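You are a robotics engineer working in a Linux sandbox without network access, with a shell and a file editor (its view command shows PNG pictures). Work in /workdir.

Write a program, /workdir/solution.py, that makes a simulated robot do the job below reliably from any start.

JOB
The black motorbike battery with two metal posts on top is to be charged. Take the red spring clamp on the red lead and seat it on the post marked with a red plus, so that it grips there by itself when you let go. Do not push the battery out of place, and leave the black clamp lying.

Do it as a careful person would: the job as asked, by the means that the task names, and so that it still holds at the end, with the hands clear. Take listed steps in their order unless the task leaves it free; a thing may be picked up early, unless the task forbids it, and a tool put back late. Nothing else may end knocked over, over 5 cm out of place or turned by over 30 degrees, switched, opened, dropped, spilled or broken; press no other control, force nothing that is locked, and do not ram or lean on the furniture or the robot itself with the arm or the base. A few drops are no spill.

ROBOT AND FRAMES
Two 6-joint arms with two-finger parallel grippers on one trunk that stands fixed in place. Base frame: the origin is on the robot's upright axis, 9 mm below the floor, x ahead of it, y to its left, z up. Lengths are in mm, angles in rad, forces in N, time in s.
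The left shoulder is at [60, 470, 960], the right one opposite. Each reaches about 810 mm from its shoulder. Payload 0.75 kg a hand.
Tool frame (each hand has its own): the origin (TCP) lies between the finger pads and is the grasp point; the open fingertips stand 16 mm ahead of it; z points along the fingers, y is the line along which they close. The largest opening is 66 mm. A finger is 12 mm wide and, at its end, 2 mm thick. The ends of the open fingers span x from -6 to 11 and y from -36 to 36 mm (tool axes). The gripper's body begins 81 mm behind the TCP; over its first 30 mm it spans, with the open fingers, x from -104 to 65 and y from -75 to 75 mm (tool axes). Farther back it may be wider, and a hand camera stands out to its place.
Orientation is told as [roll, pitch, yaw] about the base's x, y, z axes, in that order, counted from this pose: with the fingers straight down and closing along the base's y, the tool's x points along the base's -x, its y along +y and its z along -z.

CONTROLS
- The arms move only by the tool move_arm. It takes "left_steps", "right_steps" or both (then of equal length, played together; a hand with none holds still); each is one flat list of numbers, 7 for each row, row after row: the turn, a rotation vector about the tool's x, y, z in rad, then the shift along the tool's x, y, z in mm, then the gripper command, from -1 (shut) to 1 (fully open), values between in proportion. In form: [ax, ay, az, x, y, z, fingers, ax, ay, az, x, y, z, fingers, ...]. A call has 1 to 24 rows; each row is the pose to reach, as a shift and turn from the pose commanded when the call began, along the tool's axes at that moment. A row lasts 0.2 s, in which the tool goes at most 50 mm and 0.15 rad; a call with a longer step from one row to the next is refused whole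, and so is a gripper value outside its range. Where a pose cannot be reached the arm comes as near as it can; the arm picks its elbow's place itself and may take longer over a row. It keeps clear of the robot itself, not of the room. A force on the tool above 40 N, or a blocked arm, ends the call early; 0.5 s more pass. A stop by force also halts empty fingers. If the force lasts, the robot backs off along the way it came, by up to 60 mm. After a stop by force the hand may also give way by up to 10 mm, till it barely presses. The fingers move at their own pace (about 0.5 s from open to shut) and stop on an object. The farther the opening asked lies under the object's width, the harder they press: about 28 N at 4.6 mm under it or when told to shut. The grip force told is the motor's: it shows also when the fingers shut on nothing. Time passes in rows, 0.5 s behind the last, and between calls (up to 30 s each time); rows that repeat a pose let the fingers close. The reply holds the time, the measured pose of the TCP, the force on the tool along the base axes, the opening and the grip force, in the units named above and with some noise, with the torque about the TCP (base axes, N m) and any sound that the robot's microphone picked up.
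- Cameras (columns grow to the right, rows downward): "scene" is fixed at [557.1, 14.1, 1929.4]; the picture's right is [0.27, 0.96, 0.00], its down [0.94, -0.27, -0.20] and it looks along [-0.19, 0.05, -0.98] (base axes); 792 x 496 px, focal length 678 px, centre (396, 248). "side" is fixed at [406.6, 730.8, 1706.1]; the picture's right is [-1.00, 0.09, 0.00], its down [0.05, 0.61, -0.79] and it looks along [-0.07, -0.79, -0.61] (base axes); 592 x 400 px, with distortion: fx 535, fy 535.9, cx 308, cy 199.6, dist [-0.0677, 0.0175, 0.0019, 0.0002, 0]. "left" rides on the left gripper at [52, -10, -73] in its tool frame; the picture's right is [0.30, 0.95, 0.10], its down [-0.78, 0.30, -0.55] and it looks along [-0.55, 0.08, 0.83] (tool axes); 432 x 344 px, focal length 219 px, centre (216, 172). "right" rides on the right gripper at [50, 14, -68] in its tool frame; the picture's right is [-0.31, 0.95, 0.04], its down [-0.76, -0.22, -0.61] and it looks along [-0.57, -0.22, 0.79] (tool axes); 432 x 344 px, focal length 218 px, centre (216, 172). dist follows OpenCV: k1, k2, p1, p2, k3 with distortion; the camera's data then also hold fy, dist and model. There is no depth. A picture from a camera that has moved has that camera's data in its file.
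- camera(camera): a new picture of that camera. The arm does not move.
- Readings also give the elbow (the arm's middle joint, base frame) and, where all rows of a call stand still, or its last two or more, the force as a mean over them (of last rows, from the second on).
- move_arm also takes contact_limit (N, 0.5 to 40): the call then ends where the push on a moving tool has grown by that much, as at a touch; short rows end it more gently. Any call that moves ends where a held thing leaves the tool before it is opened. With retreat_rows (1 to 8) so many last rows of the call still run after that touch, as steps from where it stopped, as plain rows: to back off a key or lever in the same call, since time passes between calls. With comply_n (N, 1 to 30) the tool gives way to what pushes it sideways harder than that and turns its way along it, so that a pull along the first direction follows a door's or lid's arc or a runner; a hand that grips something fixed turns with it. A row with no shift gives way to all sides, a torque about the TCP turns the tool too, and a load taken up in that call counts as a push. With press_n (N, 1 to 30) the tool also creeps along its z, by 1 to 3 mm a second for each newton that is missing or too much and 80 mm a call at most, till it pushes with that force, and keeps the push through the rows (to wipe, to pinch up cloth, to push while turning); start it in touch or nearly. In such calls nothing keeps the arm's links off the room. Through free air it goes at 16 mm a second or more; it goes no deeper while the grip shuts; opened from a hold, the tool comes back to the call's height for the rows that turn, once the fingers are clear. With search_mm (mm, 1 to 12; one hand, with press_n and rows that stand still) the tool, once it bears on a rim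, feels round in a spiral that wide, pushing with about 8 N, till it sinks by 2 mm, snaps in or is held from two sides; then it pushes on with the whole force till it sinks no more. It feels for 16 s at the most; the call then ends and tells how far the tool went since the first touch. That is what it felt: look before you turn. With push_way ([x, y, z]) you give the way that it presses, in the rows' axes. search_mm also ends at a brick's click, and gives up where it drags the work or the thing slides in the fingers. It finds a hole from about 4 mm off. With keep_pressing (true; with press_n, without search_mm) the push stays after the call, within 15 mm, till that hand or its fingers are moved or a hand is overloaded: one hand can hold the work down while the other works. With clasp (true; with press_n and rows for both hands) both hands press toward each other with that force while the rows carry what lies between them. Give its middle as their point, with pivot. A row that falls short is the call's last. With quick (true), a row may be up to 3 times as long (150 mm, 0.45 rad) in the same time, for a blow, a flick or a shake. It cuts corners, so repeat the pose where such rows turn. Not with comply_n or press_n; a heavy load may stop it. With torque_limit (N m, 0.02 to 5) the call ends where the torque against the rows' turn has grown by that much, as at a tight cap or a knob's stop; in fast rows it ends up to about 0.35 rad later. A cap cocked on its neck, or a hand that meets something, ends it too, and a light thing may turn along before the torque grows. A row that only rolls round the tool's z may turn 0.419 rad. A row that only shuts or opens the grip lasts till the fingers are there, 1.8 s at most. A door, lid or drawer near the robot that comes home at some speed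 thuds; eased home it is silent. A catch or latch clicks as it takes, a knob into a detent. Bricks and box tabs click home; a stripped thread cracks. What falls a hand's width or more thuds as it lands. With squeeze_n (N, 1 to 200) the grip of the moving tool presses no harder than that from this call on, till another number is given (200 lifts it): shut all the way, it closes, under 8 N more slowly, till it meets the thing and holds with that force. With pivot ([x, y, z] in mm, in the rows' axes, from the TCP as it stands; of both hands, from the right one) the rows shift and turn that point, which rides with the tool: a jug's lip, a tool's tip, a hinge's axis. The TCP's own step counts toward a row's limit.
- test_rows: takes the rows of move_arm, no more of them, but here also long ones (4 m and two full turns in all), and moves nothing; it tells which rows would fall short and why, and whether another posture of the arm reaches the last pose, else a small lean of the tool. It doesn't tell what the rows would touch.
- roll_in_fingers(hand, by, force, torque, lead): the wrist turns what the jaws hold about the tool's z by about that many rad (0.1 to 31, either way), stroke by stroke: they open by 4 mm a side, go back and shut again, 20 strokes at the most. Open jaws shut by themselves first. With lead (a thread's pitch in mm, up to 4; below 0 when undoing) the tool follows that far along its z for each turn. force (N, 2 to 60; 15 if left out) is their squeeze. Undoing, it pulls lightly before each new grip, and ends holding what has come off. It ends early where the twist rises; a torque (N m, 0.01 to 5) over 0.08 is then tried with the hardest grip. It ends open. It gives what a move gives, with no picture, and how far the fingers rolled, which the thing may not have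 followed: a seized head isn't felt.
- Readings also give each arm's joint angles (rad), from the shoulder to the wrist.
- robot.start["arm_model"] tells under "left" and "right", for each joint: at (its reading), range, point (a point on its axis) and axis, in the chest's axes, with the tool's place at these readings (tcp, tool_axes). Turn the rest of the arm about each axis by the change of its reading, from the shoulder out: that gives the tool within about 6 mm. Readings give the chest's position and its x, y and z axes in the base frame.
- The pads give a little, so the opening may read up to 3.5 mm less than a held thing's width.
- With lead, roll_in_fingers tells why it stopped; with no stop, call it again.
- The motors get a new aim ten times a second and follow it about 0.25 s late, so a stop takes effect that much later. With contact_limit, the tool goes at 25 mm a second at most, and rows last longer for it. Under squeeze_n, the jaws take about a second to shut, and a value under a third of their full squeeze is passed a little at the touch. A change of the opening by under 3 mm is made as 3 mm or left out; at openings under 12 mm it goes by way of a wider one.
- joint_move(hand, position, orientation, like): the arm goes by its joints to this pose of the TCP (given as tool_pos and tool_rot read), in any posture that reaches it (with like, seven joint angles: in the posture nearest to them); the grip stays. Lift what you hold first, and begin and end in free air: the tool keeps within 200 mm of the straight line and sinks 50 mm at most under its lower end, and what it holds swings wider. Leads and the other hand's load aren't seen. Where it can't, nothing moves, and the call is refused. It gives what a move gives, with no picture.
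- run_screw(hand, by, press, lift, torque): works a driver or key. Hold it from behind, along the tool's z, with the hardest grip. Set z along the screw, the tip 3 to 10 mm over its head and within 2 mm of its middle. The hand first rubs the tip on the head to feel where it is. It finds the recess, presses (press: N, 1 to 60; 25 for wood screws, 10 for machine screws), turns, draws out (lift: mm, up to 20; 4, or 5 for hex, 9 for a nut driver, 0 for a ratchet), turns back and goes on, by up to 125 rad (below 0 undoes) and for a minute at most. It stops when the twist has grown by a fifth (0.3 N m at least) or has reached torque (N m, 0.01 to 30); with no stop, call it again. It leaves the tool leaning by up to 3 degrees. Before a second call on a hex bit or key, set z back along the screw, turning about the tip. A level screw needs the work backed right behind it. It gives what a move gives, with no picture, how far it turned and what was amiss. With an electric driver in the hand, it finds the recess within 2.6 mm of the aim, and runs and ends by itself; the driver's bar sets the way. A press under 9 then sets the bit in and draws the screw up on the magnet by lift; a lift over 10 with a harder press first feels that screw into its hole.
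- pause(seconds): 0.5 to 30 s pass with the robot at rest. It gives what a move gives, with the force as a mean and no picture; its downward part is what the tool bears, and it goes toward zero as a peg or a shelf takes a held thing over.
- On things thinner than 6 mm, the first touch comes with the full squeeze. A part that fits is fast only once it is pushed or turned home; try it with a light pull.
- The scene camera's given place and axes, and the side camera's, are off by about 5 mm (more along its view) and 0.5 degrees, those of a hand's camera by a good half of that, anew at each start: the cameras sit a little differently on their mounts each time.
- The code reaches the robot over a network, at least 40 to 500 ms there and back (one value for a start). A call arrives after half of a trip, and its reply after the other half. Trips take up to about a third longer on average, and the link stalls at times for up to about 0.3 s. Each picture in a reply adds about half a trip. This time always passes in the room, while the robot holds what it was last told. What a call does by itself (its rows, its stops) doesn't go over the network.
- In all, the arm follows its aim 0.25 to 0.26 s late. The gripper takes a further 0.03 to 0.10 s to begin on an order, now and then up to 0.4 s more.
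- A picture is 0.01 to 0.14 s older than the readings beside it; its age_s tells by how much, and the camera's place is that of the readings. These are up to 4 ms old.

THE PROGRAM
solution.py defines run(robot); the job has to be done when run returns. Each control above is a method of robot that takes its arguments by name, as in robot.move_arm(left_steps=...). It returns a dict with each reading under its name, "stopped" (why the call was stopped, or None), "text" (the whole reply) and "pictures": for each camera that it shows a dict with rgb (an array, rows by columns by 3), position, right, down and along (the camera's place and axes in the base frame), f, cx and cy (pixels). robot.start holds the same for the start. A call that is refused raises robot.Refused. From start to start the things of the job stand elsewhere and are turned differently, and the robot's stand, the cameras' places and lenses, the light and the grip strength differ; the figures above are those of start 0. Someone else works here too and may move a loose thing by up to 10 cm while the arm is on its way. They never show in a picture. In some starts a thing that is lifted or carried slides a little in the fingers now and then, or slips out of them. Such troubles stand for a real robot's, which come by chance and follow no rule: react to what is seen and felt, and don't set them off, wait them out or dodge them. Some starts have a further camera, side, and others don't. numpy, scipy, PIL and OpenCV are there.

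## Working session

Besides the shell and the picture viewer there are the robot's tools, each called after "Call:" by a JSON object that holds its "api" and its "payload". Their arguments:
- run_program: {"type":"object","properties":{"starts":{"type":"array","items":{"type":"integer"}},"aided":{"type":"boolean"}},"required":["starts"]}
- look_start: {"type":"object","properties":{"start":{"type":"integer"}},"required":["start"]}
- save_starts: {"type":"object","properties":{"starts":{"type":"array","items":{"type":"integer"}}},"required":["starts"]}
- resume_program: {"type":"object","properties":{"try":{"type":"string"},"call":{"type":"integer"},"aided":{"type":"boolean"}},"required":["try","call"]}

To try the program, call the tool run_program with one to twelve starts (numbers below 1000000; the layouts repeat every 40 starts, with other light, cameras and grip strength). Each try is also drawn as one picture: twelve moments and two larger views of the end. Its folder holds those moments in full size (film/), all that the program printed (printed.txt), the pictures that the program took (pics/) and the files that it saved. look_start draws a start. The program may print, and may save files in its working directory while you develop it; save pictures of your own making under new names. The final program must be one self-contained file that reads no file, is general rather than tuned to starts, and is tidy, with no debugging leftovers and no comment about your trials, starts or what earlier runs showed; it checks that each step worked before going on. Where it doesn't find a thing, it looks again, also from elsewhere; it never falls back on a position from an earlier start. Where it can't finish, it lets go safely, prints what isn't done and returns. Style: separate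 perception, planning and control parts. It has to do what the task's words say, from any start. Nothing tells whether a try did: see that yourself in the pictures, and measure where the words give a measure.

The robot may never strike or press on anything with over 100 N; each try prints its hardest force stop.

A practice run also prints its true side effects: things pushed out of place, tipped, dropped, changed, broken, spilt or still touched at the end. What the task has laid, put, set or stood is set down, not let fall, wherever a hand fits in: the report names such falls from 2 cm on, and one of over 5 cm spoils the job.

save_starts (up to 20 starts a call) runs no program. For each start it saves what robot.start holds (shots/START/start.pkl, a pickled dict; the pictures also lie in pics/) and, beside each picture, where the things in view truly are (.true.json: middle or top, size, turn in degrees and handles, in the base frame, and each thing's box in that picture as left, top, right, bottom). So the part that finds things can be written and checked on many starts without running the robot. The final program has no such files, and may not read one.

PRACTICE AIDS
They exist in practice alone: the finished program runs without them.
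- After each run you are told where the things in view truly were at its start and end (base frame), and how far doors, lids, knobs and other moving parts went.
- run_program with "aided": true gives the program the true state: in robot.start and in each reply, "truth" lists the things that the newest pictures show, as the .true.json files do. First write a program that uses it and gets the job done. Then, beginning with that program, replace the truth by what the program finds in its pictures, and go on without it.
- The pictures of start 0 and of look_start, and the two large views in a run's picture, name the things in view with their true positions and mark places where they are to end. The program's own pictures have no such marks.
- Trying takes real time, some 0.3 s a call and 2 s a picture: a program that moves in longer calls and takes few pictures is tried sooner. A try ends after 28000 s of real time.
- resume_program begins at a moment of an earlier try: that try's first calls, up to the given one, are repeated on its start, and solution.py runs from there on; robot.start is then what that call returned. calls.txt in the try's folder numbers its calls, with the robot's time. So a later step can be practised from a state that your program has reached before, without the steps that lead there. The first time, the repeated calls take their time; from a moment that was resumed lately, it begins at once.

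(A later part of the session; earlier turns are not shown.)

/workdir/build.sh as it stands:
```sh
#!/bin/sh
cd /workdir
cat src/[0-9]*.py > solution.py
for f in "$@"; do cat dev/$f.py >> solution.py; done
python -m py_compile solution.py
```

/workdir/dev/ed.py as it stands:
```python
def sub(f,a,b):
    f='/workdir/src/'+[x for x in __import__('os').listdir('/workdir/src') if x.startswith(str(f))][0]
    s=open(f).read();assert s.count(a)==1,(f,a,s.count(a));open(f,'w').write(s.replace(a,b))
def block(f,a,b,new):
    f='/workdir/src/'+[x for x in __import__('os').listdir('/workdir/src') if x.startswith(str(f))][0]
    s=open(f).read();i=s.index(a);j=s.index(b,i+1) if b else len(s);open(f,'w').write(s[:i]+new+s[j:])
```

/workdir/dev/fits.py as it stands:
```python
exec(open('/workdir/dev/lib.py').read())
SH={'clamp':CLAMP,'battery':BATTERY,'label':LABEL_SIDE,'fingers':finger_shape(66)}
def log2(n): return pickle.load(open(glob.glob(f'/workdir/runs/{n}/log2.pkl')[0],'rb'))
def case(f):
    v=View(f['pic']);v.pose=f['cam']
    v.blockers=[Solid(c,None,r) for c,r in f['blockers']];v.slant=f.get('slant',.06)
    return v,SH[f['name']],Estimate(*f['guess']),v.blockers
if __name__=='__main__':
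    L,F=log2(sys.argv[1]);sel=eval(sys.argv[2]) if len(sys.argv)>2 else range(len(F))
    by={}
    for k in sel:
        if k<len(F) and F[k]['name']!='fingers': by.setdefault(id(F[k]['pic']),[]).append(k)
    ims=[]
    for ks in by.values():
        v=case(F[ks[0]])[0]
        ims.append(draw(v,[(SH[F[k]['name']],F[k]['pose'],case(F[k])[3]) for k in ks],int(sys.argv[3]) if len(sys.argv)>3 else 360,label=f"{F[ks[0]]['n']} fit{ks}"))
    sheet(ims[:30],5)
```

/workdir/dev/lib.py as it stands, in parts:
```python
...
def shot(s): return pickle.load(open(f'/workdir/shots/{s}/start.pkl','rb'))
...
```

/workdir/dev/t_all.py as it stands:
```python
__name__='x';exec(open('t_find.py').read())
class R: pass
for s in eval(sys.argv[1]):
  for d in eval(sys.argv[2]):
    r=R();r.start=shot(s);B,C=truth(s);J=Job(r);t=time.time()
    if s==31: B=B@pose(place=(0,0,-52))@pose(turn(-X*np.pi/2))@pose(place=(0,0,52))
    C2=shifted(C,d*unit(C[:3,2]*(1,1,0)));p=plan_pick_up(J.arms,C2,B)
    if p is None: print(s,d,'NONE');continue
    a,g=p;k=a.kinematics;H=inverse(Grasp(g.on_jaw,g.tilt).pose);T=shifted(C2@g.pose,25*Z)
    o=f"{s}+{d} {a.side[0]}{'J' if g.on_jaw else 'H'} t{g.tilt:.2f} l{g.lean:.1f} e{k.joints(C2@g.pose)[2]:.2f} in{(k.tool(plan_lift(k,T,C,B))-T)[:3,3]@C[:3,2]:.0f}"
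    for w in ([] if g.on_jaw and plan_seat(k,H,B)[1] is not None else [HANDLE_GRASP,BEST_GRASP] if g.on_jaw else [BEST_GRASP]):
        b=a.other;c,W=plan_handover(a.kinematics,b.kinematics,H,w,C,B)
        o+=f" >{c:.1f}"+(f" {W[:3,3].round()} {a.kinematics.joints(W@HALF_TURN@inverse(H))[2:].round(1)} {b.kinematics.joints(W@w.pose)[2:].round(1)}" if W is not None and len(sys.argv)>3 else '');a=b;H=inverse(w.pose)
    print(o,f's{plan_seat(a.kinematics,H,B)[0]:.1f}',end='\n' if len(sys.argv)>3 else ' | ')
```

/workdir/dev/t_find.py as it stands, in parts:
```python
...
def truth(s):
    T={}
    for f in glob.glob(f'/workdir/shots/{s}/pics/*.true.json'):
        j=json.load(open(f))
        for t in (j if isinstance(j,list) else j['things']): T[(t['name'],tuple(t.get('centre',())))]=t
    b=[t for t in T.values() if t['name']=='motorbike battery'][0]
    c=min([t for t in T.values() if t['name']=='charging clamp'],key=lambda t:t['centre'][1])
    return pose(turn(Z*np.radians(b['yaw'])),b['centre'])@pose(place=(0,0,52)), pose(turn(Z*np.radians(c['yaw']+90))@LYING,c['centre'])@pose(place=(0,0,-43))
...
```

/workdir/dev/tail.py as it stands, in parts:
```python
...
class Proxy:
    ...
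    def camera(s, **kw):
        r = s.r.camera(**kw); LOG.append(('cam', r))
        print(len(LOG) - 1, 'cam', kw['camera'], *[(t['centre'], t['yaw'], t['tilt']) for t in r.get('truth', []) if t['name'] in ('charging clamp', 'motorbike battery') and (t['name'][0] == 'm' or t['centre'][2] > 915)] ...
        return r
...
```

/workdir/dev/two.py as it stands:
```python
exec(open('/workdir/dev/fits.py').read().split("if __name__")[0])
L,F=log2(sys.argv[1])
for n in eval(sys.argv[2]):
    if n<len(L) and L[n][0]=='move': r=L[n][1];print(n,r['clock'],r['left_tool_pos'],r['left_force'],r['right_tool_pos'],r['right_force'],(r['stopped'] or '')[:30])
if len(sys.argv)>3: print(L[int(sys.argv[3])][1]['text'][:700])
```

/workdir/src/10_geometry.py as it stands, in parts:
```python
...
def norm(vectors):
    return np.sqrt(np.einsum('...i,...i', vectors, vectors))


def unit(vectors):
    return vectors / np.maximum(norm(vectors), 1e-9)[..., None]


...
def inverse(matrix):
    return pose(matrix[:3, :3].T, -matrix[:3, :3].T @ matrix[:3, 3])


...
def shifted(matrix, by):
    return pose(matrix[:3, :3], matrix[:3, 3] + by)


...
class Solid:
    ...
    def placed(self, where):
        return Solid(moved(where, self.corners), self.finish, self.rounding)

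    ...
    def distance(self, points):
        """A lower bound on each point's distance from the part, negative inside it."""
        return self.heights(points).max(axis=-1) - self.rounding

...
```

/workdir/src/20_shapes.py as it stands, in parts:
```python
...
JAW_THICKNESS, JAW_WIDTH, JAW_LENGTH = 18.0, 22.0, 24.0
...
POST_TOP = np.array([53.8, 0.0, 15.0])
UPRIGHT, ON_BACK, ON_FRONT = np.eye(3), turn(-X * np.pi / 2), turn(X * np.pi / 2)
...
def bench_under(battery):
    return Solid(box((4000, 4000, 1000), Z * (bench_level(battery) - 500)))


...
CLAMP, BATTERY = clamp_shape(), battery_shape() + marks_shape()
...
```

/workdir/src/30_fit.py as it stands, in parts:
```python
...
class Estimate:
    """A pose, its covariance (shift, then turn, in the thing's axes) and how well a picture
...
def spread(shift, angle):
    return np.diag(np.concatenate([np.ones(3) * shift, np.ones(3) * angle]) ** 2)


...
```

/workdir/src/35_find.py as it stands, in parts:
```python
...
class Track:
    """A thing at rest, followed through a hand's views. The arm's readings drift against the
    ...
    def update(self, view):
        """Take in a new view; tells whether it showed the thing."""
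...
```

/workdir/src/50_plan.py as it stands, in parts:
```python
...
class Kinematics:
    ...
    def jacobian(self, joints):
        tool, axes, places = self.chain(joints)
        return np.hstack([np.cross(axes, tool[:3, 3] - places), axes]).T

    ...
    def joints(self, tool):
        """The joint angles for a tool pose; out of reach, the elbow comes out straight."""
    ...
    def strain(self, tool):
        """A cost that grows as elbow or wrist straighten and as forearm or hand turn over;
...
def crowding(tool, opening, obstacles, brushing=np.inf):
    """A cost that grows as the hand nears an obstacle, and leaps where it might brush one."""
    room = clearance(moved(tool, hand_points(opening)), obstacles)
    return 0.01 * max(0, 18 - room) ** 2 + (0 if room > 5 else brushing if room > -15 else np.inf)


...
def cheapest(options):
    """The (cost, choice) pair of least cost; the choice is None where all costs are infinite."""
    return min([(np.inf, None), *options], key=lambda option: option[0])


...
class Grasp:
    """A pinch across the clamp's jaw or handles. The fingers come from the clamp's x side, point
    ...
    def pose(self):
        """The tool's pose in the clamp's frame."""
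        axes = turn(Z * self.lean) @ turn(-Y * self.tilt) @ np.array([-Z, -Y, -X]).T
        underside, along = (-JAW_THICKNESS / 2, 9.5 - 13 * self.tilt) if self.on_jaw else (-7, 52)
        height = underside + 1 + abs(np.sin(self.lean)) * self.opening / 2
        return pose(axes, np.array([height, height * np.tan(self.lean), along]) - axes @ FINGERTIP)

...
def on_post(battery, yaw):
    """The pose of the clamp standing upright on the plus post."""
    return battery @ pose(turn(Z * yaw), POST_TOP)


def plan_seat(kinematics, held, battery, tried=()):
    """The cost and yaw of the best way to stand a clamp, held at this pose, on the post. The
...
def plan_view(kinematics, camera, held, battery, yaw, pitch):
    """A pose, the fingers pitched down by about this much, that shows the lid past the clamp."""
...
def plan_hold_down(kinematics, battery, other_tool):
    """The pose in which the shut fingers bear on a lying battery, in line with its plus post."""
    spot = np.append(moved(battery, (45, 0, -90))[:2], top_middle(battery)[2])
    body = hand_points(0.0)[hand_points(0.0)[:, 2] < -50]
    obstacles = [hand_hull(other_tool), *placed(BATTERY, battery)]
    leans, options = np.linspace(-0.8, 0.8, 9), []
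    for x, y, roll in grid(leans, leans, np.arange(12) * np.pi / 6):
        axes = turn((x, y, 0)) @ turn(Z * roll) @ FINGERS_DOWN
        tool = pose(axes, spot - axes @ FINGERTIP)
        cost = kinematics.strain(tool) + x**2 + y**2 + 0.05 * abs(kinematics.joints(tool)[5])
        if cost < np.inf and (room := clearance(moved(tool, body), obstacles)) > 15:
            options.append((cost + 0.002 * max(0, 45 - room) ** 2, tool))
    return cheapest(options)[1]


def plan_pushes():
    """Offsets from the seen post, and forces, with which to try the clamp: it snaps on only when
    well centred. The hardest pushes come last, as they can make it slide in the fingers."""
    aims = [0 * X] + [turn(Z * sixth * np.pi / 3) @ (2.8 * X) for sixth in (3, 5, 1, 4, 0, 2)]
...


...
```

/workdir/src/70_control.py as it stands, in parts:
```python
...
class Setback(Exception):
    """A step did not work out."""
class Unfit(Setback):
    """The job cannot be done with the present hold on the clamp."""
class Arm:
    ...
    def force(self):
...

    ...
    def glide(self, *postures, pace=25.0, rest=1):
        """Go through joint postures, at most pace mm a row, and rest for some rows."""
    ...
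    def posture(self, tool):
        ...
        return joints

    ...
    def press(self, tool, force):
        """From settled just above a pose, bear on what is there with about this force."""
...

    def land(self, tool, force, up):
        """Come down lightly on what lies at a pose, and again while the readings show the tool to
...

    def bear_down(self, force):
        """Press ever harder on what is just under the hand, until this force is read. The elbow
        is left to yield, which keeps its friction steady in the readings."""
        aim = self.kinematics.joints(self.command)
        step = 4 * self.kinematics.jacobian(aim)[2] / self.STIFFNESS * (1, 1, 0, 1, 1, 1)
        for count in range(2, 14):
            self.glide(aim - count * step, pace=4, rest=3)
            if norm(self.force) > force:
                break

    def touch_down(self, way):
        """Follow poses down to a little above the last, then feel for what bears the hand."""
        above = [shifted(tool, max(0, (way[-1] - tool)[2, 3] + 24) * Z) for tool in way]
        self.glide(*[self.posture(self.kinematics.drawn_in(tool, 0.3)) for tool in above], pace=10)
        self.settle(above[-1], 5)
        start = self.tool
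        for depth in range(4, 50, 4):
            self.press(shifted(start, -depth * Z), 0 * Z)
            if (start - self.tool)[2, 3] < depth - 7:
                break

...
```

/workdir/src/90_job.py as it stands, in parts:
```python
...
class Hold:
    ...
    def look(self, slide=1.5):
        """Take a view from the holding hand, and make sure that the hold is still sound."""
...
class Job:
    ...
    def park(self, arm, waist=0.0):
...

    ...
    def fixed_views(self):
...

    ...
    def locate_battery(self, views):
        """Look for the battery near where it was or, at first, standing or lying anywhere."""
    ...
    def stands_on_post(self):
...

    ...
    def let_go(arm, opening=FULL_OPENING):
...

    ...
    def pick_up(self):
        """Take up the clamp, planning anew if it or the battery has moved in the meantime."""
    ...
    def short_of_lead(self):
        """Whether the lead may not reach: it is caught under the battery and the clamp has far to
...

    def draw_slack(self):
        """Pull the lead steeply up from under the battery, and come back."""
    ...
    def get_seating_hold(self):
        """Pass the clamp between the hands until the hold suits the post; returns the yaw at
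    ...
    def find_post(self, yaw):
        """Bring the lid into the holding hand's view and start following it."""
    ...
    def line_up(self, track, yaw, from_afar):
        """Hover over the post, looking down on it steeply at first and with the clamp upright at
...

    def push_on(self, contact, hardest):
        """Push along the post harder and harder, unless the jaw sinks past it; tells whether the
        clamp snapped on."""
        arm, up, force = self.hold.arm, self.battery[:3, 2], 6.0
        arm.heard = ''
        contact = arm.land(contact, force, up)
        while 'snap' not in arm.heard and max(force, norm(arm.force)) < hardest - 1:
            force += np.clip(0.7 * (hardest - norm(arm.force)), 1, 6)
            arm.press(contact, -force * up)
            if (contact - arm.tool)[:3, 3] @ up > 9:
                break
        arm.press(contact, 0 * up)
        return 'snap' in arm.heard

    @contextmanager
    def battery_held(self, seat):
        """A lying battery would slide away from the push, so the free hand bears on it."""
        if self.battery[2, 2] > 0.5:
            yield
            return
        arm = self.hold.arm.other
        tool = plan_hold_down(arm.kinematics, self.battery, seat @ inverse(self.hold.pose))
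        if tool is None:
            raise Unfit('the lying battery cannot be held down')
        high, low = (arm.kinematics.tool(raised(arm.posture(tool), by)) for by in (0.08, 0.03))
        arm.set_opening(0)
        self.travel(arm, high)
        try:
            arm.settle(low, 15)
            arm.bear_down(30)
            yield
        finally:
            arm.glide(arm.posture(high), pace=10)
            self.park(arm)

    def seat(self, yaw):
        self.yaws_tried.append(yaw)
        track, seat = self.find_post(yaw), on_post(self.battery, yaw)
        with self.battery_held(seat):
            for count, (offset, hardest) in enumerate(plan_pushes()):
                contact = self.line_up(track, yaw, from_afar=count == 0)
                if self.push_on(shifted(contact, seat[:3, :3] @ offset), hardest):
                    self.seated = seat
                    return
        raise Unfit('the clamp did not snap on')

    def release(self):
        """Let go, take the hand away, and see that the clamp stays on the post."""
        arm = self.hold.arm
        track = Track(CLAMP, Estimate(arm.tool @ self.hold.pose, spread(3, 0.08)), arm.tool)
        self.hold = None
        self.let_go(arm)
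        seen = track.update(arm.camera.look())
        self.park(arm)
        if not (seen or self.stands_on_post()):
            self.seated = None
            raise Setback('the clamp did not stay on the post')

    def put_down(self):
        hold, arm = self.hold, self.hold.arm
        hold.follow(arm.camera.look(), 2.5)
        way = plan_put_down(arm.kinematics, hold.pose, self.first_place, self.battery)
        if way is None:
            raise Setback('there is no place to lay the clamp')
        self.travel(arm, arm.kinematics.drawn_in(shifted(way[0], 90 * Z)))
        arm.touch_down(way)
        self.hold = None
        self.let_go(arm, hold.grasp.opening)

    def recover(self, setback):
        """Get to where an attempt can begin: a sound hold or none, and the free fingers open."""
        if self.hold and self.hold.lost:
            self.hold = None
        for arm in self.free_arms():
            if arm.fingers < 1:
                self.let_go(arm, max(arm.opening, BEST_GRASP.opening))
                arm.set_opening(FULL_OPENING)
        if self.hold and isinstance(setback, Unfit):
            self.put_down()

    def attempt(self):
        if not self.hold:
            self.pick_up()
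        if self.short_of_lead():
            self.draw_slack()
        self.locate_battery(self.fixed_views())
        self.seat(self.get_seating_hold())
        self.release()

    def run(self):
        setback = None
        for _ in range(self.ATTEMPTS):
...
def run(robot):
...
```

```bash
cd /workdir && export OMP_NUM_THREADS=1 OPENBLAS_NUM_THREADS=1 && cat dev/ed.py dev/t_hd.py && python - <<'E'
exec(open('dev/ed.py').read())
block(70,'    def bear_down(','    def touch_down(','''    def bear_on(self, way, force):
        """Press ever harder that way on what is just under the hand, until the shoulder tells of
        this force. The elbow is left to yield, as its friction would swamp the readings."""
        aim = self.kinematics.joints(self.command)
        levers = self.kinematics.jacobian(aim)[:3]
        step = 3 * way @ levers / self.STIFFNESS * (1, 1, 0, 1, 1, 1)
        for count in range(3, 18):
            self.glide(aim + count * step, pace=4, rest=3)
            if -self.force @ unit(levers[:, 1]) > force or norm(self.force) > 34:
                break

''')
sub(90,"""            arm.bear_down(30)
            yield
        finally:
            arm.glide(arm.posture(high), pace=10)""","""            arm.bear_on(0.25 * self.battery[:3, 2] - Z, 23)
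            yield
        finally:
            arm.glide(arm.posture(low), arm.posture(high), pace=10)""")
sub(90,"""        while 'snap' not in arm.heard and max(force, norm(arm.force)) < hardest - 1:
            force += np.clip(0.7 * (hardest - norm(arm.force)), 1, 6)
            arm.press(contact, -force * up)
            if (contact - arm.tool)[:3, 3] @ up > 9:
                break
""","""        while 'snap' not in arm.heard and force < hardest - 1:
            spare = min(hardest - arm.force @ up, 35 - norm(arm.force))
            if spare < 1 or (contact - arm.tool)[:3, 3] @ up > 9:
                break
            force += np.clip(0.7 * spare, 1, 6)
            arm.press(contact, -force * up)
""")
E
grep -n "def bear_on" -A12 src/70_control.py
```

```text
def sub(f,a,b):
    f='/workdir/src/'+[x for x in __import__('os').listdir('/workdir/src') if x.startswith(str(f))][0]
    s=open(f).read();assert s.count(a)==1,(f,a,s.count(a));open(f,'w').write(s.replace(a,b))
def block(f,a,b,new):
    f='/workdir/src/'+[x for x in __import__('os').listdir('/workdir/src') if x.startswith(str(f))][0]
    s=open(f).read();i=s.index(a);j=s.index(b,i+1) if b else len(s);open(f,'w').write(s[:i]+new+s[j:])
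__name__='x';exec(open('t_find.py').read())
class R: pass
r=R();r.start=shot(31);B,C=truth(31);J=Job(r);B0=B@pose(place=(0,0,-52))
for dy in np.arange(8)*np.pi/4:
  B=B0@pose(turn(Z*dy)@ON_BACK)@pose(place=(0,0,52));H=inverse(BEST_GRASP.pose)
  for a in J.arms:
    c,y=plan_seat(a.kinematics,H,B)
    if y is None: print(round(dy,1),a.side,'no seat');continue
    S=on_post(B,y)@inverse(H);k=a.other.kinematics;t=time.time();T=plan_hold_down(k,B,S)
    print(round(dy,1),a.side,round(c,1),a.kinematics.joints(S),S[:3,2],*(['none'] if T is None else [k.joints(T),T[:3,2],round(clearance(moved(T,hand_points(0)),[hand_hull(S)]))]),round(time.time()-t,1))
119:    def bear_on(self, way, force):
120-        """Press ever harder that way on what is just under the hand, until the shoulder tells of
121-        this force. The elbow is left to yield, as its friction would swamp the readings."""
122-        aim = self.kinematics.joints(self.command)
123-        levers = self.kinematics.jacobian(aim)[:3]
124-        step = 3 * way @ levers / self.STIFFNESS * (1, 1, 0, 1, 1, 1)
125-        for count in range(3, 18):
126-            self.glide(aim + count * step, pace=4, rest=3)
127-            if -self.force @ unit(levers[:, 1]) > force or norm(self.force) > 34:
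128-                break
129-
130-    def touch_down(self, way):
131-        """Follow poses down to a little above the last, then feel for what bears the hand."""
```

```bash
cd /workdir && export OMP_NUM_THREADS=1 OPENBLAS_NUM_THREADS=1 && ./build.sh && cd dev && cat > /tmp/y.py <<'E'
__name__='x';exec(open('t_find.py').read())
class R: pass
r=R();r.start=shot(31);B,C=truth(31);J=Job(r);B0=B@pose(place=(0,0,-52))
B=B0@pose(ON_BACK)@pose(place=(0,0,52));print(B[:3].round(2));k=J.arms[0].kinematics
for tilt in (0.35,0.2):
  H=inverse(Grasp(True,tilt).pose)
  ob=placed([p for p in BATTERY if p.distance(POST_TOP)>2],B)+[bench_under(B)]
  for yaw in np.arange(36)*np.pi/18:
    T=on_post(B,yaw)@inverse(H);S=on_post(B,yaw)@Grasp(True,0.62).pose
    if T[2,2]<0.12: print(tilt,round(yaw,2),T[:3,2].round(2),k.joints(T).round(2),round(k.strain(T),2),round(crowding(T,22.,ob),2),k.joints(S)[3:].round(2))
E
python /tmp/y.py
```

```text
[[ -0.02  -0.    -1.   351.01]
 [  1.    -0.    -0.02  42.09]
 [  0.    -1.     0.   924.  ]]
0.35 0.0 [ 0.36 -0.93 -0.  ] [-0.77 -0.96  2.24 -2.69  1.3  -1.7 ] 1.89 inf [ 3.1   1.29 -1.56]
0.35 3.14 [0.33 0.95 0.  ] [-1.24 -0.03  0.17  1.38  2.46  2.9 ] inf inf [1.22 2.19 2.59]
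0.35 3.32 [ 0.33  0.93 -0.16] [-1.24 -0.14  0.29  1.15  2.4   2.66] inf inf [1.11 2.12 2.45]
0.35 3.49 [ 0.33  0.89 -0.32] [-1.23 -0.26  0.43  0.94  2.3   2.45] inf inf [1.   2.03 2.31]
0.35 3.67 [ 0.33  0.82 -0.47] [-1.23 -0.39  0.57  0.79  2.17  2.29] inf inf [0.91 1.92 2.18]
0.35 3.84 [ 0.33  0.73 -0.6 ] [-1.21 -0.52  0.72  0.67  2.01  2.16] 0.18 inf [0.84 1.8  2.06]
0.35 4.01 [ 0.33  0.61 -0.72] [-1.2  -0.64  0.88  0.58  1.84  2.06] 0.0 inf [0.78 1.65 1.95]
0.35 4.19 [ 0.33  0.48 -0.81] [-1.18 -0.76  1.03  0.51  1.66  1.99] 0.0 0.18 [0.74 1.5  1.85]
0.35 4.36 [ 0.34  0.33 -0.88] [-1.16 -0.87  1.17  0.46  1.47  1.94] 0.0 0.12 [0.72 1.33 1.75]
0.35 4.54 [ 0.34  0.17 -0.93] [-1.13 -0.98  1.32  0.41  1.27  1.89] 0.0 0.12 [0.71 1.16 1.65]
0.35 4.71 [ 0.34  0.01 -0.94] [-1.1  -1.08  1.46  0.36  1.06  1.87] 0.0 0.12 [0.72 0.97 1.54]
0.35 4.89 [ 0.35 -0.16 -0.93] [-1.06 -1.17  1.6   0.31  0.84  1.86] 0.0 0.12 [0.76 0.78 1.4 ]
0.35 5.06 [ 0.35 -0.32 -0.88] [-1.02 -1.24  1.73  0.23  0.61  1.89] 0.0 0.12 [0.87 0.59 1.22]
0.35 5.24 [ 0.35 -0.46 -0.81] [-0.97 -1.29  1.86  0.07  0.38  2.  ] 0.38 0.12 [1.11 0.41 0.9 ]
0.35 5.41 [ 0.35 -0.6  -0.72] [-0.92 -1.31  1.97 -0.5   0.17  2.53] inf 0.12 [1.69 0.29 0.24]
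0.35 5.59 [ 0.36 -0.71 -0.6 ] [-0.87 -1.31  2.07 -2.06  0.21 -2.22] inf 0.12 [ 2.47  0.34 -0.61]
0.35 5.76 [ 0.36 -0.81 -0.47] [-0.83 -1.27  2.15 -2.46  0.46 -1.85] 0.69 0.12 [ 2.86  0.54 -1.07]
0.35 5.93 [ 0.36 -0.88 -0.32] [-0.8  -1.2   2.21 -2.58  0.74 -1.75] 1.18 inf [ 3.01  0.78 -1.3 ]
0.35 6.11 [ 0.36 -0.92 -0.16] [-0.77 -1.09  2.24 -2.65  1.03 -1.71] 1.59 inf [ 3.08  1.04 -1.44]
0.2 0.0 [ 0.22 -0.98 -0.  ] [-0.67 -0.94  2.18 -2.43  1.31 -1.79] 0.42 inf [ 3.1   1.29 -1.56]
0.2 3.14 [0.18 0.98 0.  ] [-1.2   0.06  0.    1.48  2.58  3.03] inf inf [1.22 2.19 2.59]
0.2 3.32 [ 0.18  0.97 -0.17] [-1.2   0.    0.    1.25  2.56  2.84] inf inf [1.11 2.12 2.45]
0.2 3.49 [ 0.18  0.92 -0.34] [-1.19 -0.05  0.    1.05  2.51  2.67] inf inf [1.   2.03 2.31]
0.2 3.67 [ 0.18  0.85 -0.49] [-1.18 -0.26  0.3   0.76  2.34  2.36] inf inf [0.91 1.92 2.18]
0.2 3.84 [ 0.19  0.75 -0.63] [-1.17 -0.43  0.54  0.59  2.15  2.2 ] inf inf [0.84 1.8  2.06]
0.2 4.01 [ 0.19  0.63 -0.75] [-1.15 -0.57  0.73  0.48  1.96  2.1 ] 0.18 inf [0.78 1.65 1.95]
0.2 4.19 [ 0.19  0.49 -0.85] [-1.13 -0.71  0.9   0.4   1.76  2.04] 0.0 0.98 [0.74 1.5  1.85]
0.2 4.36 [ 0.19  0.34 -0.92] [-1.11 -0.83  1.07  0.33  1.56  2.01] 0.0 0.07 [0.72 1.33 1.75]
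0.2 4.54 [ 0.2   0.17 -0.97] [-1.07 -0.95  1.23  0.26  1.36  2.  ] 0.0 0.06 [0.71 1.16 1.65]
0.2 4.71 [ 0.2   0.   -0.98] [-1.04 -1.05  1.38  0.19  1.14  2.02] 0.0 0.06 [0.72 0.97 1.54]
0.2 4.89 [ 0.2  -0.17 -0.97] [-0.99 -1.14  1.53  0.1   0.93  2.06] 0.0 0.06 [0.76 0.78 1.4 ]
0.2 5.06 [ 0.2  -0.33 -0.92] [-0.95 -1.21  1.67 -0.04  0.72  2.17] 0.0 0.06 [0.87 0.59 1.22]
0.2 5.24 [ 0.21 -0.49 -0.85] [-0.89 -1.26  1.79 -0.29  0.52  2.39] 0.05 0.06 [1.11 0.41 0.9 ]
0.2 5.41 [ 0.21 -0.63 -0.75] [-0.84 -1.29  1.91 -0.79  0.38  2.87] 2.19 0.06 [1.69 0.29 0.24]
0.2 5.59 [ 0.21 -0.75 -0.63] [-0.79 -1.29  2.01 -1.52  0.39 -2.7 ] 1.08 0.06 [ 2.47  0.34 -0.61]
0.2 5.76 [ 0.21 -0.85 -0.49] [-0.74 -1.25  2.09 -2.    0.56 -2.22] 0.01 0.06 [ 2.86  0.54 -1.07]
0.2 5.93 [ 0.21 -0.92 -0.34] [-0.7  -1.17  2.15 -2.23  0.79 -1.99] 0.01 inf [ 3.01  0.78 -1.3 ]
0.2 6.11 [ 0.22 -0.96 -0.17] [-0.68 -1.07  2.18 -2.36  1.05 -1.86] 0.2 inf [ 3.08  1.04 -1.44]
```

```bash
cd /workdir && export OMP_NUM_THREADS=1 OPENBLAS_NUM_THREADS=1 && python - <<'E'
exec(open('dev/ed.py').read())
block(50,'def plan_seat(','def plan_view(','''def plan_seat(kinematics, held, battery, tried=()):
    """The cost and yaw of the best way to stand a clamp, held at this pose, on the post. The
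    fingers must not point upward, nor the forearm turn over as the hand nods to see the post.
    The hand keeps off the far side, where the lead runs, and off the yaws tried in vain."""
    obstacles = placed([part for part in BATTERY if part.distance(POST_TOP) > 2], battery)
    obstacles.append(bench_under(battery))
    options = []
    for yaw in np.arange(72) * np.pi / 36:
        tool, nodding = on_post(battery, yaw) @ [inverse(held), Grasp(True, 0.62).pose]
        joints, (ahead, _, upward) = kinematics.joints(tool), tool[:3, 2]
        cost = (2 * kinematics.strain(tool) + 0.1 * joints[4] + 2 * max(0, 0.4 - ahead) ** 2
                + 0.5 * sum(np.cos(yaw - np.array(tried)) > 0.98))
        if cost < np.inf and upward < 0.12 and abs(kinematics.joints(nodding) - joints)[3] < 1.5:
            options.append((cost + crowding(tool, JAW_WIDTH, obstacles), yaw))
    return cheapest(options)


''')
E
./build.sh && cd dev && (python t_all.py "range(40)" "[0]" v > /tmp/after 2>&1; diff <(cut -c1-100 /tmp/before) <(cut -c1-100 /tmp/after) | head -20; head -3 /tmp/after) ; cd .. && ./build.sh tail one touch
```

```text
32c32
< 31+0 lJ t0.30 l-0.4 e1.50 in-19 s0.2
---
> 31+0 lJ t0.38 l-0.3 e1.38 in-18 s0.2
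0+0 lJ t0.15 l-0.1 e0.75 in50 s0.4
1+0 rJ t0.30 l0.0 e1.08 in55 s0.1
2+0 lJ t0.30 l0.0 e0.98 in51 s0.2
```

Call:
{"api": "run_program", "payload": {"starts": [191,231,271,71], "aided": true}}

```text
start 191: the program ran to its end; ended at 178 s after 73 calls; force stops 1, the hardest at 40 N; side effects: none; picture: runs/053_start191/film.png
truly, at the start (base frame, mm): charging clamp middle [389.0, 149.0, 888.0], turned -80.0 degrees; motorbike battery middle [403.0, 43.0, 924.0], turned 91.0 degrees; charging clamp middle [383.0, 257.0, 888.0], turned -87.0 degrees; battery pack middle [441.0, -241.0, 907.0], turned -83.0 degrees; black charging lead middle [500.0, 337.0, 884.0]; red charging lead middle [572.0, 105.0, 884.0]; battery pack middle [566.0, -243.0, 907.0], turned -78.0 degrees; charger mode dial middle [667.0, 116.0, 966.0], turned to 0.0 degrees (shut 0.0, open 90.0); battery charger switch middle [663.0, 189.0, 938.0], turned to 0.0 degrees (shut 0.0, open 90.0)
truly, at the end (base frame, mm): charging clamp middle [292.0, 95.0, 924.0], turned 90.0 degrees; motorbike battery middle [403.0, 42.0, 924.0], turned 90.0 degrees; clean spark plug middle [466.0, -511.0, 890.0], turned 14.0 degrees; charging clamp middle [383.0, 257.0, 888.0], turned -87.0 degrees; black charging lead middle [500.0, 337.0, 884.0]; sooty spark plug middle [542.0, -527.0, 890.0], turned -33.0 degrees; battery pack middle [441.0, -241.0, 907.0], turned -83.0 degrees
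truly, parts that move: charger mode dial turns from 0 (shut) to 90 (open) degrees: 0 at the start, 0 to 0 on the way, 0 at the end; battery charger switch turns from 0 (shut) to 90 (open) degrees: 0 at the start, 0 to 0 on the way, 0 at the end; electrics bench first drawer slides from 0 (shut) to 440 (open) mm: 0 at the start, 0 to 0 on the way, 0 at the end; electrics bench second drawer slides from 0 (shut) to 440 (open) mm: 0 at the start, 0 to 0 on the way, 0 at the end; electrics bench third drawer slides from 0 (shut) to 440 (open) mm: 56 at the start, 56 to 56 on the way, 56 at the end; tool pack charger switch turns from 0 (shut) to 90 (open) degrees: 0 at the start, 0 to 0 on the way, 0 at the end; spark plug tester switch turns from 0 (shut) to 90 (open) degrees: 0 at the start, 0 to 0 on the way, 0 at the end; spark plug tester hood turns from 0 (shut) to 100 (open) degrees: -0 at the start, -0 to -0 on the way, -0 at the end

start 231: the program ran to its end; ended at 127 s after 58 calls; force stops 0; side effects: none; picture: runs/053_start231/film.png
truly, at the start (base frame, mm): charging clamp middle [389.0, 149.0, 888.0], turned -80.0 degrees; motorbike battery middle [403.0, 43.0, 924.0], turned 91.0 degrees; charging clamp middle [383.0, 257.0, 888.0], turned -87.0 degrees; clean spark plug middle [466.0, -511.0, 890.0], turned 14.0 degrees; black charging lead middle [500.0, 337.0, 884.0]; sooty spark plug middle [542.0, -527.0, 890.0], turned -33.0 degrees; battery pack middle [441.0, -241.0, 907.0], turned -83.0 degrees; red charging lead middle [572.0, 105.0, 884.0]; charger mode dial middle [667.0, 116.0, 966.0], turned to 0.0 degrees (shut 0.0, open 90.0); battery charger switch middle [663.0, 189.0, 938.0], turned to 0.0 degrees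 (shut 0.0, open 90.0); battery pack middle [566.0, -243.0, 907.0], turned -78.0 degrees
truly, at the end (base frame, mm): charging clamp middle [292.0, 91.0, 924.0], turned 91.0 degrees; motorbike battery middle [404.0, 40.0, 924.0], turned 91.0 degrees; clean spark plug middle [466.0, -511.0, 890.0], turned 14.0 degrees; charging clamp middle [383.0, 257.0, 888.0], turned -87.0 degrees; black charging lead middle [500.0, 337.0, 884.0]; sooty spark plug middle [542.0, -527.0, 890.0], turned -33.0 degrees; battery pack middle [441.0, -241.0, 907.0], turned -83.0 degrees; battery pack middle [566.0, -243.0, 907.0], turned -78.0 degrees
truly, parts that move: charger mode dial turns from 0 (shut) to 90 (open) degrees: 0 at the start, 0 to 0 on the way, 0 at the end; battery charger switch turns from 0 (shut) to 90 (open) degrees: 0 at the start, 0 to 0 on the way, 0 at the end; electrics bench first drawer slides from 0 (shut) to 440 (open) mm: 0 at the start, 0 to 0 on the way, 0 at the end; electrics bench second drawer slides from 0 (shut) to 440 (open) mm: 0 at the start, 0 to 0 on the way, 0 at the end; electrics bench third drawer slides from 0 (shut) to 440 (open) mm: 56 at the start, 56 to 56 on the way, 56 at the end; tool pack charger switch turns from 0 (shut) to 90 (open) degrees: 0 at the start, 0 to 0 on the way, 0 at the end; spark plug tester switch turns from 0 (shut) to 90 (open) degrees: 0 at the start, 0 to 0 on the way, 0 at the end; spark plug tester hood turns from 0 (shut) to 100 (open) degrees: -0 at the start, -0 to -0 on the way, -0 at the end

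start 271: the program ran to its end; ended at 116 s after 58 calls; force stops 4, the hardest at 40 N; side effects: none; picture: runs/053_start271/film.png
truly, at the start (base frame, mm): charging clamp middle [389.0, 149.0, 888.0], turned -80.0 degrees; motorbike battery middle [403.0, 43.0, 924.0], turned 91.0 degrees; charging clamp middle [383.0, 257.0, 888.0], turned -87.0 degrees; clean spark plug middle [466.0, -511.0, 890.0], turned 14.0 degrees; sooty spark plug middle [542.0, -527.0, 890.0], turned -33.0 degrees; battery pack middle [441.0, -241.0, 907.0], turned -83.0 degrees; red charging lead middle [572.0, 105.0, 884.0]; black charging lead middle [500.0, 337.0, 884.0]; battery pack middle [566.0, -243.0, 907.0], turned -78.0 degrees; charger mode dial middle [667.0, 116.0, 966.0], turned to 0.0 degrees (shut 0.0, open 90.0)
truly, at the end (base frame, mm): charging clamp middle [288.0, 102.0, 924.0], turned 90.0 degrees; motorbike battery middle [400.0, 48.0, 924.0], turned 90.0 degrees; red charging lead middle [453.0, 106.0, 890.0]; charging clamp middle [383.0, 257.0, 888.0], turned -87.0 degrees; black charging lead middle [500.0, 337.0, 884.0]; charger mode dial middle [667.0, 116.0, 966.0], turned to 0.0 degrees (shut 0.0, open 90.0); clean spark plug middle [466.0, -511.0, 890.0], turned 14.0 degrees; battery charger switch middle [663.0, 189.0, 938.0], turned to 0.0 degrees (shut 0.0, open 90.0); battery pack middle [441.0, -241.0, 907.0], turned -83.0 degrees; sooty spark plug middle [542.0, -527.0, 890.0], turned -33.0 degrees; battery pack middle [566.0, -243.0, 907.0], turned -78.0 degrees; electrics bench third drawer middle [501.0, 94.0, 540.0], slid to 56.0 (shut 0.0, open 440.0)
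truly, parts that move: charger mode dial turns from 0 (shut) to 90 (open) degrees: 0 at the start, 0 to 0 on the way, 0 at the end; battery charger switch turns from 0 (shut) to 90 (open) degrees: 0 at the start, 0 to 0 on the way, 0 at the end; electrics bench first drawer slides from 0 (shut) to 440 (open) mm: 0 at the start, 0 to 0 on the way, 0 at the end; electrics bench second drawer slides from 0 (shut) to 440 (open) mm: 0 at the start, 0 to 0 on the way, 0 at the end; electrics bench third drawer slides from 0 (shut) to 440 (open) mm: 56 at the start, 56 to 56 on the way, 56 at the end; tool pack charger switch turns from 0 (shut) to 90 (open) degrees: 0 at the start, 0 to 0 on the way, 0 at the end; spark plug tester switch turns from 0 (shut) to 90 (open) degrees: 0 at the start, 0 to 0 on the way, 0 at the end; spark plug tester hood turns from 0 (shut) to 100 (open) degrees: -0 at the start, -0 to -0 on the way, -0 at the end

start 71: the program ran to its end; ended at 133 s after 56 calls; force stops 0; side effects: none; picture: runs/053_start71/film.png
truly, at the start (base frame, mm): charging clamp middle [389.0, 149.0, 888.0], turned -80.0 degrees; motorbike battery middle [403.0, 43.0, 924.0], turned 91.0 degrees; charging clamp middle [383.0, 257.0, 888.0], turned -87.0 degrees; battery pack middle [441.0, -241.0, 907.0], turned -83.0 degrees; black charging lead middle [500.0, 337.0, 884.0]; red charging lead middle [572.0, 105.0, 884.0]; battery pack middle [566.0, -243.0, 907.0], turned -78.0 degrees; charger mode dial middle [667.0, 116.0, 966.0], turned to 0.0 degrees (shut 0.0, open 90.0); battery charger switch middle [663.0, 189.0, 938.0], turned to 0.0 degrees (shut 0.0, open 90.0)
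truly, at the end (base frame, mm): charging clamp middle [291.0, 96.0, 924.0], turned 91.0 degrees; motorbike battery middle [403.0, 43.0, 924.0], turned 91.0 degrees; clean spark plug middle [466.0, -511.0, 890.0], turned 14.0 degrees; charging clamp middle [383.0, 257.0, 888.0], turned -87.0 degrees; black charging lead middle [500.0, 337.0, 884.0]; sooty spark plug middle [542.0, -527.0, 890.0], turned -33.0 degrees; battery pack middle [441.0, -241.0, 907.0], turned -83.0 degrees
truly, parts that move: charger mode dial turns from 0 (shut) to 90 (open) degrees: 0 at the start, 0 to 0 on the way, 0 at the end; battery charger switch turns from 0 (shut) to 90 (open) degrees: 0 at the start, 0 to 0 on the way, 0 at the end; electrics bench first drawer slides from 0 (shut) to 440 (open) mm: 0 at the start, 0 to 0 on the way, 0 at the end; electrics bench second drawer slides from 0 (shut) to 440 (open) mm: 0 at the start, 0 to 0 on the way, 0 at the end; electrics bench third drawer slides from 0 (shut) to 440 (open) mm: 56 at the start, 56 to 56 on the way, 56 at the end; tool pack charger switch turns from 0 (shut) to 90 (open) degrees: 0 at the start, 0 to 0 on the way, 0 at the end; spark plug tester switch turns from 0 (shut) to 90 (open) degrees: 0 at the start, 0 to 0 on the way, 0 at the end; spark plug tester hood turns from 0 (shut) to 100 (open) degrees: -0 at the start, -0 to -0 on the way, -0 at the end
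```

```bash
cd /workdir && for s in 191 231 271 71; do echo == $s; grep "Setback\|grips\|Not done\|TOUCH\|snap\|stopped" runs/053_start$s/printed.txt | cut -c1-170; done; python dev/two.py 053_start271 "range(26,58)"
```

```text
== 191
33 r battery_held>bear_on 81.3 [438.0, 76.2, 984.5] e,w 0.56 1.018 F [9.81, 4.05, 32.01] gap 0.0 stopped in row 5 (right hand): the force on the tool passed its limit at 
Setback: the right arm: stopped in row 5 (right hand): the force on the tool passed its limit at 40 N (the readings are from after the stop); the commanded pose is now th
TOUCH l true [0.2 0. ] drift [-0.4  0.7  1. ] tilts 90,90 yaws 90.0,91.0 at [402.0, 43.0, 924.0]
64 l push_on>press 148.0 [315.4, 94.0, 941.3] e,w 1.55 0.934 F [-23.56, 12.6, 2.42] gap 21.0  snap
The red clamp grips the plus post.
== 231
TOUCH l true [ 0.2 -1. ] drift [ 0.8 -0.   0. ] tilts 90,90 yaws 91.0,91.0 at [403.0, 40.0, 924.0]
49 l push_on>press 97.3 [319.8, 93.3, 940.6] e,w 1.66 0.719 F [-23.06, 11.44, 1.61] gap 20.9  snap
The red clamp grips the plus post.
== 271
TOUCH l true [1.2 0. ] drift [-0.4 -0.3  0.2] tilts 90,90 yaws 90.0,91.0 at [403.0, 43.0, 924.0]
44 l push_on>press 87.2 [320.1, 97.3, 938.8] e,w 1.75 0.583 F [-19.76, 7.46, 1.82] gap 20.9 stopped in row 5 (right hand): the force on the tool passed its limit at 40 N 
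Setback: the left arm: stopped in row 5 (right hand): the force on the tool passed its limit at 40 N (the readings are from after the stop); the commanded pose is now the
54 l find_post>travel 110.0 [315.8, 100.2, 939.0] e,w 1.75 0.606 F [-3.7, -0.4, 4.4] gap 21.0 stopped in row 4 (left hand): the force on the tool passed its limit at 40 N
Setback: the left arm: stopped in row 4 (left hand): the force on the tool passed its limit at 40 N (the readings are from after the stop); the commanded pose is now the 
56 l draw_slack>travel 112.8 [315.7, 101.2, 939.3] e,w 1.75 0.604 F [-0.6, 2.9, -3.6] gap 20.9 stopped in row 4 (left hand): the force on the tool passed its limit at 40 
Setback: the left arm: stopped in row 4 (left hand): the force on the tool passed its limit at 40 N (the readings are from after the stop); the commanded pose is now the 
58 l put_down>travel 116.0 [314.8, 102.8, 939.3] e,w 1.76 0.607 F [0.8, 1.1, -2.7] gap 20.9 stopped in row 4 (left hand): the force on the tool passed its limit at 40 N (
Setback: the left arm: stopped in row 4 (left hand): the force on the tool passed its limit at 40 N (the readings are from after the stop); the commanded pose is now the 
Not done: the red clamp is not seated on the plus post.
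== 71
TOUCH l true [ 1.2 -1. ] drift [ 0.1 -0.4 -0.2] tilts 90,90 yaws 90.0,91.0 at [403.0, 43.0, 924.0]
47 l push_on>press 101.8 [318.3, 97.4, 938.5] e,w 1.73 0.621 F [-23.55, 8.97, 1.03] gap 20.8  snap
The red clamp grips the plus post.
26 58.3 [256.3, 114.1, 991.0] [0.9, 0.2, 5.4] [439.6, 77.8, 1004.7] [-11.0, -14.4, -1.7] 
27 61.1 [256.3, 114.1, 991.0] [0.3, -0.6, 4.8] [436.2, 77.2, 981.7] [-1.4, -3.6, 6.0] 
28 62.9 [256.3, 114.1, 991.0] [0.0, -0.4, 4.8] [436.3, 77.3, 981.7] [-4.5, -6.2, 7.7] 
29 64.7 [256.3, 114.1, 991.0] [0.5, 0.6, 5.1] [436.4, 77.3, 981.6] [-12.6, -18.9, 6.4] 
30 66.5 [256.2, 114.1, 991.0] [1.5, 0.3, 4.3] [436.4, 77.3, 981.6] [14.2, 14.4, 24.9] 
31 68.3 [256.2, 114.1, 991.0] [0.9, -0.4, 4.5] [436.5, 77.3, 981.5] [17.2, 15.2, 29.1] 
32 70.8 [277.6, 121.9, 959.1] [-7.0, 13.2, -2.1] [436.6, 77.3, 981.5] [16.4, 15.0, 29.8] 
34 73.3 [295.3, 102.1, 940.2] [-7.1, 13.7, -0.1] [436.6, 77.3, 981.5] [16.7, 15.0, 28.7] 
36 76.0 [293.9, 97.8, 937.2] [-8.5, 11.6, -0.4] [436.6, 77.3, 981.5] [16.0, 14.4, 28.9] 
38 78.8 [296.9, 96.5, 937.9] [-7.5, 12.6, -2.1] [436.6, 77.3, 981.5] [15.6, 15.3, 29.1] 
40 81.5 [311.8, 97.9, 939.3] [-8.4, 12.1, -2.2] [436.6, 77.3, 981.5] [16.5, 15.9, 29.1] 
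41 83.5 [317.3, 97.0, 938.7] [-13.7, 11.4, 1.6] [436.7, 77.2, 981.4] [16.5, 13.7, 28.7] 
43 85.4 [317.7, 97.0, 938.6] [-22.2, 12.3, 1.8] [436.9, 77.2, 981.4] [15.5, 14.5, 27.9] 
44 87.2 [320.1, 97.3, 938.8] [-0.9, 1.9, 1.9] [439.3, 77.2, 984.5] [2.8, 2.4, 1.4] stopped in row 5 (right hand):
45 89.5 [320.0, 97.3, 938.8] [-1.9, 2.1, 0.6] [438.0, 76.3, 1021.1] [20.6, 27.2, 5.5] 
46 95.8 [320.0, 97.3, 938.9] [-0.2, 2.3, 0.0] [427.0, -373.1, 1198.9] [13.3, 4.0, 10.3] 
47 98.4 [320.0, 97.3, 938.9] [-1.5, 0.6, 0.3] [321.9, -475.4, 1207.2] [9.8, 0.8, 9.1] 
48 100.0 [320.0, 97.3, 938.9] [-1.0, 0.2, 1.0] [321.4, -475.2, 1207.4] [9.2, -2.8, 9.7] 
49 102.8 [320.0, 97.3, 938.9] [-1.6, 1.1, 1.1] [288.3, -482.8, 1291.3] [-5.4, 2.5, -17.8] 
50 104.4 [320.0, 97.3, 938.9] [-1.7, 0.7, 0.7] [288.8, -482.5, 1291.6] [-6.6, 2.6, -17.3] 
52 107.8 [320.0, 97.3, 938.9] [-1.9, 0.9, 0.6] [319.5, -474.5, 1206.8] [8.6, -1.9, 12.0] 
54 110.0 [315.8, 100.2, 939.0] [-3.7, -0.4, 4.4] [319.6, -474.7, 1206.8] [0.3, 1.1, -1.5] stopped in row 4 (left hand): 
56 112.8 [315.7, 101.2, 939.3] [-0.6, 2.9, -3.6] [319.6, -474.7, 1206.8] [0.1, 1.4, -2.1] stopped in row 4 (left hand): 
```

```bash
cd /workdir && export OMP_NUM_THREADS=1 OPENBLAS_NUM_THREADS=1 && grep "^44 " runs/053_start271/printed.txt | cut -c100-400; cat dev/tail.py | head -50; python - <<'E'
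exec(open('dev/ed.py').read())
sub(50,"cost = kinematics.strain(tool) + x**2 + y**2 + 0.05 * abs(kinematics.joints(tool)[5])","""_, _, elbow, _, _, hand_roll = kinematics.joints(tool)
        cost = (kinematics.strain(tool) + x**2 + y**2 + 0.05 * abs(hand_roll)
                + 4 * max(0, 1.2 - elbow) ** 2)""")
E
./build.sh; cd dev; python t_hd.py | cut -c1-200
```

```text
 in row 5 (right hand): the force on the tool passed its limit at 40 N (the readings are from after the stop); the commanded pose is now the measured one snap


# ---------------------------------------------------------------- development only
import pickle, time, traceback
np.set_printoptions(precision=2, suppress=True, linewidth=200)
_run, _fit = run, fit_pose
FITS = []
def fit_pose(view, shape, guess, region=None):
    e = _fit(view, shape, guess, region); blockers = view.blockers
    name = 'clamp' if shape is CLAMP else 'battery' if shape is BATTERY else 'label' if shape is LABEL_SIDE else 'fingers'
    d = inverse(guess.pose) @ e.pose
    FITS.append(dict(n=len(LOG) - 1, pic=view.pic, cam=view.pose.copy(), name=name, guess=(guess.pose, guess.covariance), pose=e.pose, cov=e.covariance, support=[e.quality], slant=view.slant,
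                     blockers=[(b.corners, b.rounding) for b in blockers]))
    print(f'      fit{len(FITS) - 1}', name, e.pose[:3, 3].round(1), 'd', d[:3, 3].round(1), (turn_vector(d) * 57.3).round(1), 'Q', round(float(e.quality), 2))
    return e
_vinit = View.__init__
def _vi(self, picture):
    _vinit(self, picture); self.pic = picture
View.__init__ = _vi
LOG = []
class Proxy:
    def __init__(s, robot):
        s.r = robot; s.start = robot.start; s.Refused = robot.Refused; LOG.append(('start', robot.start))
    def move_arm(s, **kw):
        r = s.r.move_arm(**kw); LOG.append(('move', r)); h = 'left' if 'left_steps' in kw else 'right'
        who = [f.name for f in traceback.extract_stack()][-5:-2]
        print(len(LOG) - 1, h[0], '>'.join(w for w in who if w != 'glide'), r['clock'], r[h + '_tool_pos'], 'e,w', round(r[h + '_joint angles'][3] - .197, 2), r[h + '_joint angles'][5], 'F', r.get(h + '_mean force', r[h + '_force']), 'gap', r[h + '_finger_gap'], r['stopped'] or '', r.get('heard', ''))
        return r
    def camera(s, **kw):
        r = s.r.camera(**kw); LOG.append(('cam', r))
        print(len(LOG) - 1, 'cam', kw['camera'], *[(t['centre'], t['yaw'], t['tilt']) for t in r.get('truth', []) if t['name'] in ('charging clamp', 'motorbike battery') and (t['name'][0] == 'm' or t['centre'][2] > 915)])
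        return r
    def __getattr__(s, k): return getattr(s.r, k)
def run(robot):
    try: _run(Proxy(robot))
    finally:
        print('cpu', time.process_time())
        print(' ' * 4000)
        pickle.dump((LOG, FITS), open('log2.pkl', 'wb'))
0.0 left 0.2 [-1.02 -1.24  1.73  0.23  0.61  1.89] [ 0.35 -0.32 -0.88] [ 0.86 -0.71  0.86  0.52  0.72  1.64] [ 0.18  0.71 -0.68] 36 0.2
0.0 right 0.2 [ 1.19 -0.73  0.95 -0.22  0.83 -1.79] [ 0.34  0.4  -0.85] [-0.66 -0.91  1.02 -0.33  1.22 -0.06] [ 0.   -0.39 -0.92] 41 0.3
0.8 left 0.2 [-1.34 -1.02  1.64  1.21  0.81  0.  ] [ 0.76 -0.25 -0.6 ] [ 0.94 -0.77  0.97  0.47  0.64  1.19] [ 0.18  0.71 -0.68] 16 0.2
0.8 right 0.7 [ 1.34 -0.66  0.88 -0.71  1.39 -2.56] [ 0.63 -0.13 -0.77] [-0.77 -0.97  1.07 -0.15  1.33 -0.22] [ 0.   -0.2  -0.98] 59 0.4
1.6 left 3.8 [-1.36 -0.28  0.36  1.06  1.71  0.03] [ 0.81  0.36 -0.47] [ 1.3  -0.69  0.82 -0.8   1.11 -0.54] [ 0.71  0.18 -0.68] 22 0.2
1.6 right 0.2 [ 1.24 -1.03  1.76 -1.65  0.71 -2.37] [ 0.81  0.36 -0.47] [-0.86 -1.01  1.14 -0.13  1.29  0.21] [ 0.   -0.2  -0.98] 83 0.4
2.4 left no seat
2.4 right 0.3 [ 0.71 -0.99  1.49  0.84  0.56  0.74] [ 0.17  0.67 -0.72] [-1.02 -1.    1.14  0.07  1.16  0.01] [ 0.2  -0.2  -0.96] 58 0.4
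3.1 left no seat
3.1 right 2.6 [ 0.54 -0.4   0.59  1.1   1.38  0.08] [-0.36  0.81 -0.47] [-0.98 -0.96  1.11 -0.07  0.98  0.1 ] [ 0.19 -0.39 -0.9 ] 87 0.3
3.9 left 0.5 [-0.61 -0.78  1.06 -0.55  0.91 -1.06] [ 0.1  -0.57 -0.81] [ 0.88 -0.91  1.04  0.12  1.01 -0.21] [ 0.19  0.39 -0.9 ] 66 0.3
3.9 right no seat
4.7 left 0.2 [-0.73 -1.07  1.51  0.03  0.58 -2.26] [ 0.4  -0.34 -0.85] [ 0.91 -0.84  0.96 -0.09  0.89 -0.1 ] [ 0.38  0.38 -0.84] 63 0.2
4.7 right no seat
5.5 left 0.8 [-1.04 -1.08  1.56  0.71  0.98  2.58] [ 0.57  0.1  -0.81] [ 0.89 -0.79  0.95  0.1   0.69  2.41] [ 0.37  0.55 -0.75] 41 0.2
5.5 right no seat
```

```bash
cd /workdir && export OMP_NUM_THREADS=1 OPENBLAS_NUM_THREADS=1 && python - <<'E'
exec(open('dev/ed.py').read())
block(90,'    def push_on(','    @contextmanager','''    def push_on(self, contact, hardest):
        """Push along the post ever harder, until the clamp snaps on or its jaw sinks past."""
        arm, up, force = self.hold.arm, self.battery[:3, 2], 6.0
        contact = arm.land(contact, force, up)
        while 'snap' not in arm.heard and force < hardest - 1:
            spare = min(hardest - arm.force @ up, 35 - norm(arm.force))
            if spare < 1 or (contact - arm.tool)[:3, 3] @ up > 9:
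                break
            force += np.clip(0.7 * spare, 1, 6)
            arm.press(contact, -force * up)
        arm.press(contact, 0 * up)

''')
block(90,'    def seat(','    def put_down(','''    def seat(self, yaw):
        self.yaws_tried.append(yaw)
        arm, track, seat = self.hold.arm, self.find_post(yaw), on_post(self.battery, yaw)
        with self.battery_held(seat):
            for count, (offset, hardest) in enumerate(plan_pushes()):
                contact = self.line_up(track, yaw, from_afar=count == 0)
                arm.heard = ''
                try:
                    self.push_on(shifted(contact, seat[:3, :3] @ offset), hardest)
                finally:  # a push that is stopped may have got the clamp on all the same
                    self.seated = seat if 'snap' in arm.heard else None
                if self.seated is not None:
                    return
        raise Unfit('the clamp did not snap on')

    def release(self):
        """Let go and draw the hand back; tells whether it sees the clamp stay where it was."""
        arm = self.hold.arm
        track = Track(CLAMP, Estimate(arm.tool @ self.hold.pose, spread(3, 0.08)), arm.tool)
        self.hold = None
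        self.let_go(arm)
        return track.update(arm.camera.look())

    def finish(self):
        """Get the hands clear, and make sure that the clamp grips the post by itself."""
        seen = self.hold and self.release()
        for arm in self.arms:
            self.park(arm)
        if not (seen or self.stands_on_post()):
            self.seated = None
            raise Setback('the clamp did not stay on the post')

''')
sub(90,"""        if self.hold and self.hold.lost:
""","""        if self.hold and (self.hold.lost or self.seated is not None):
""")
block(90,'    def attempt(','    def run(','''    def attempt(self):
        if self.seated is None:
            if not self.hold:
                self.pick_up()
            if self.short_of_lead():
                self.draw_slack()
            self.locate_battery(self.fixed_views())
            self.seat(self.get_seating_hold())
        self.finish()

''')
E
./build.sh tail one touch
```

```text
(no output)
```

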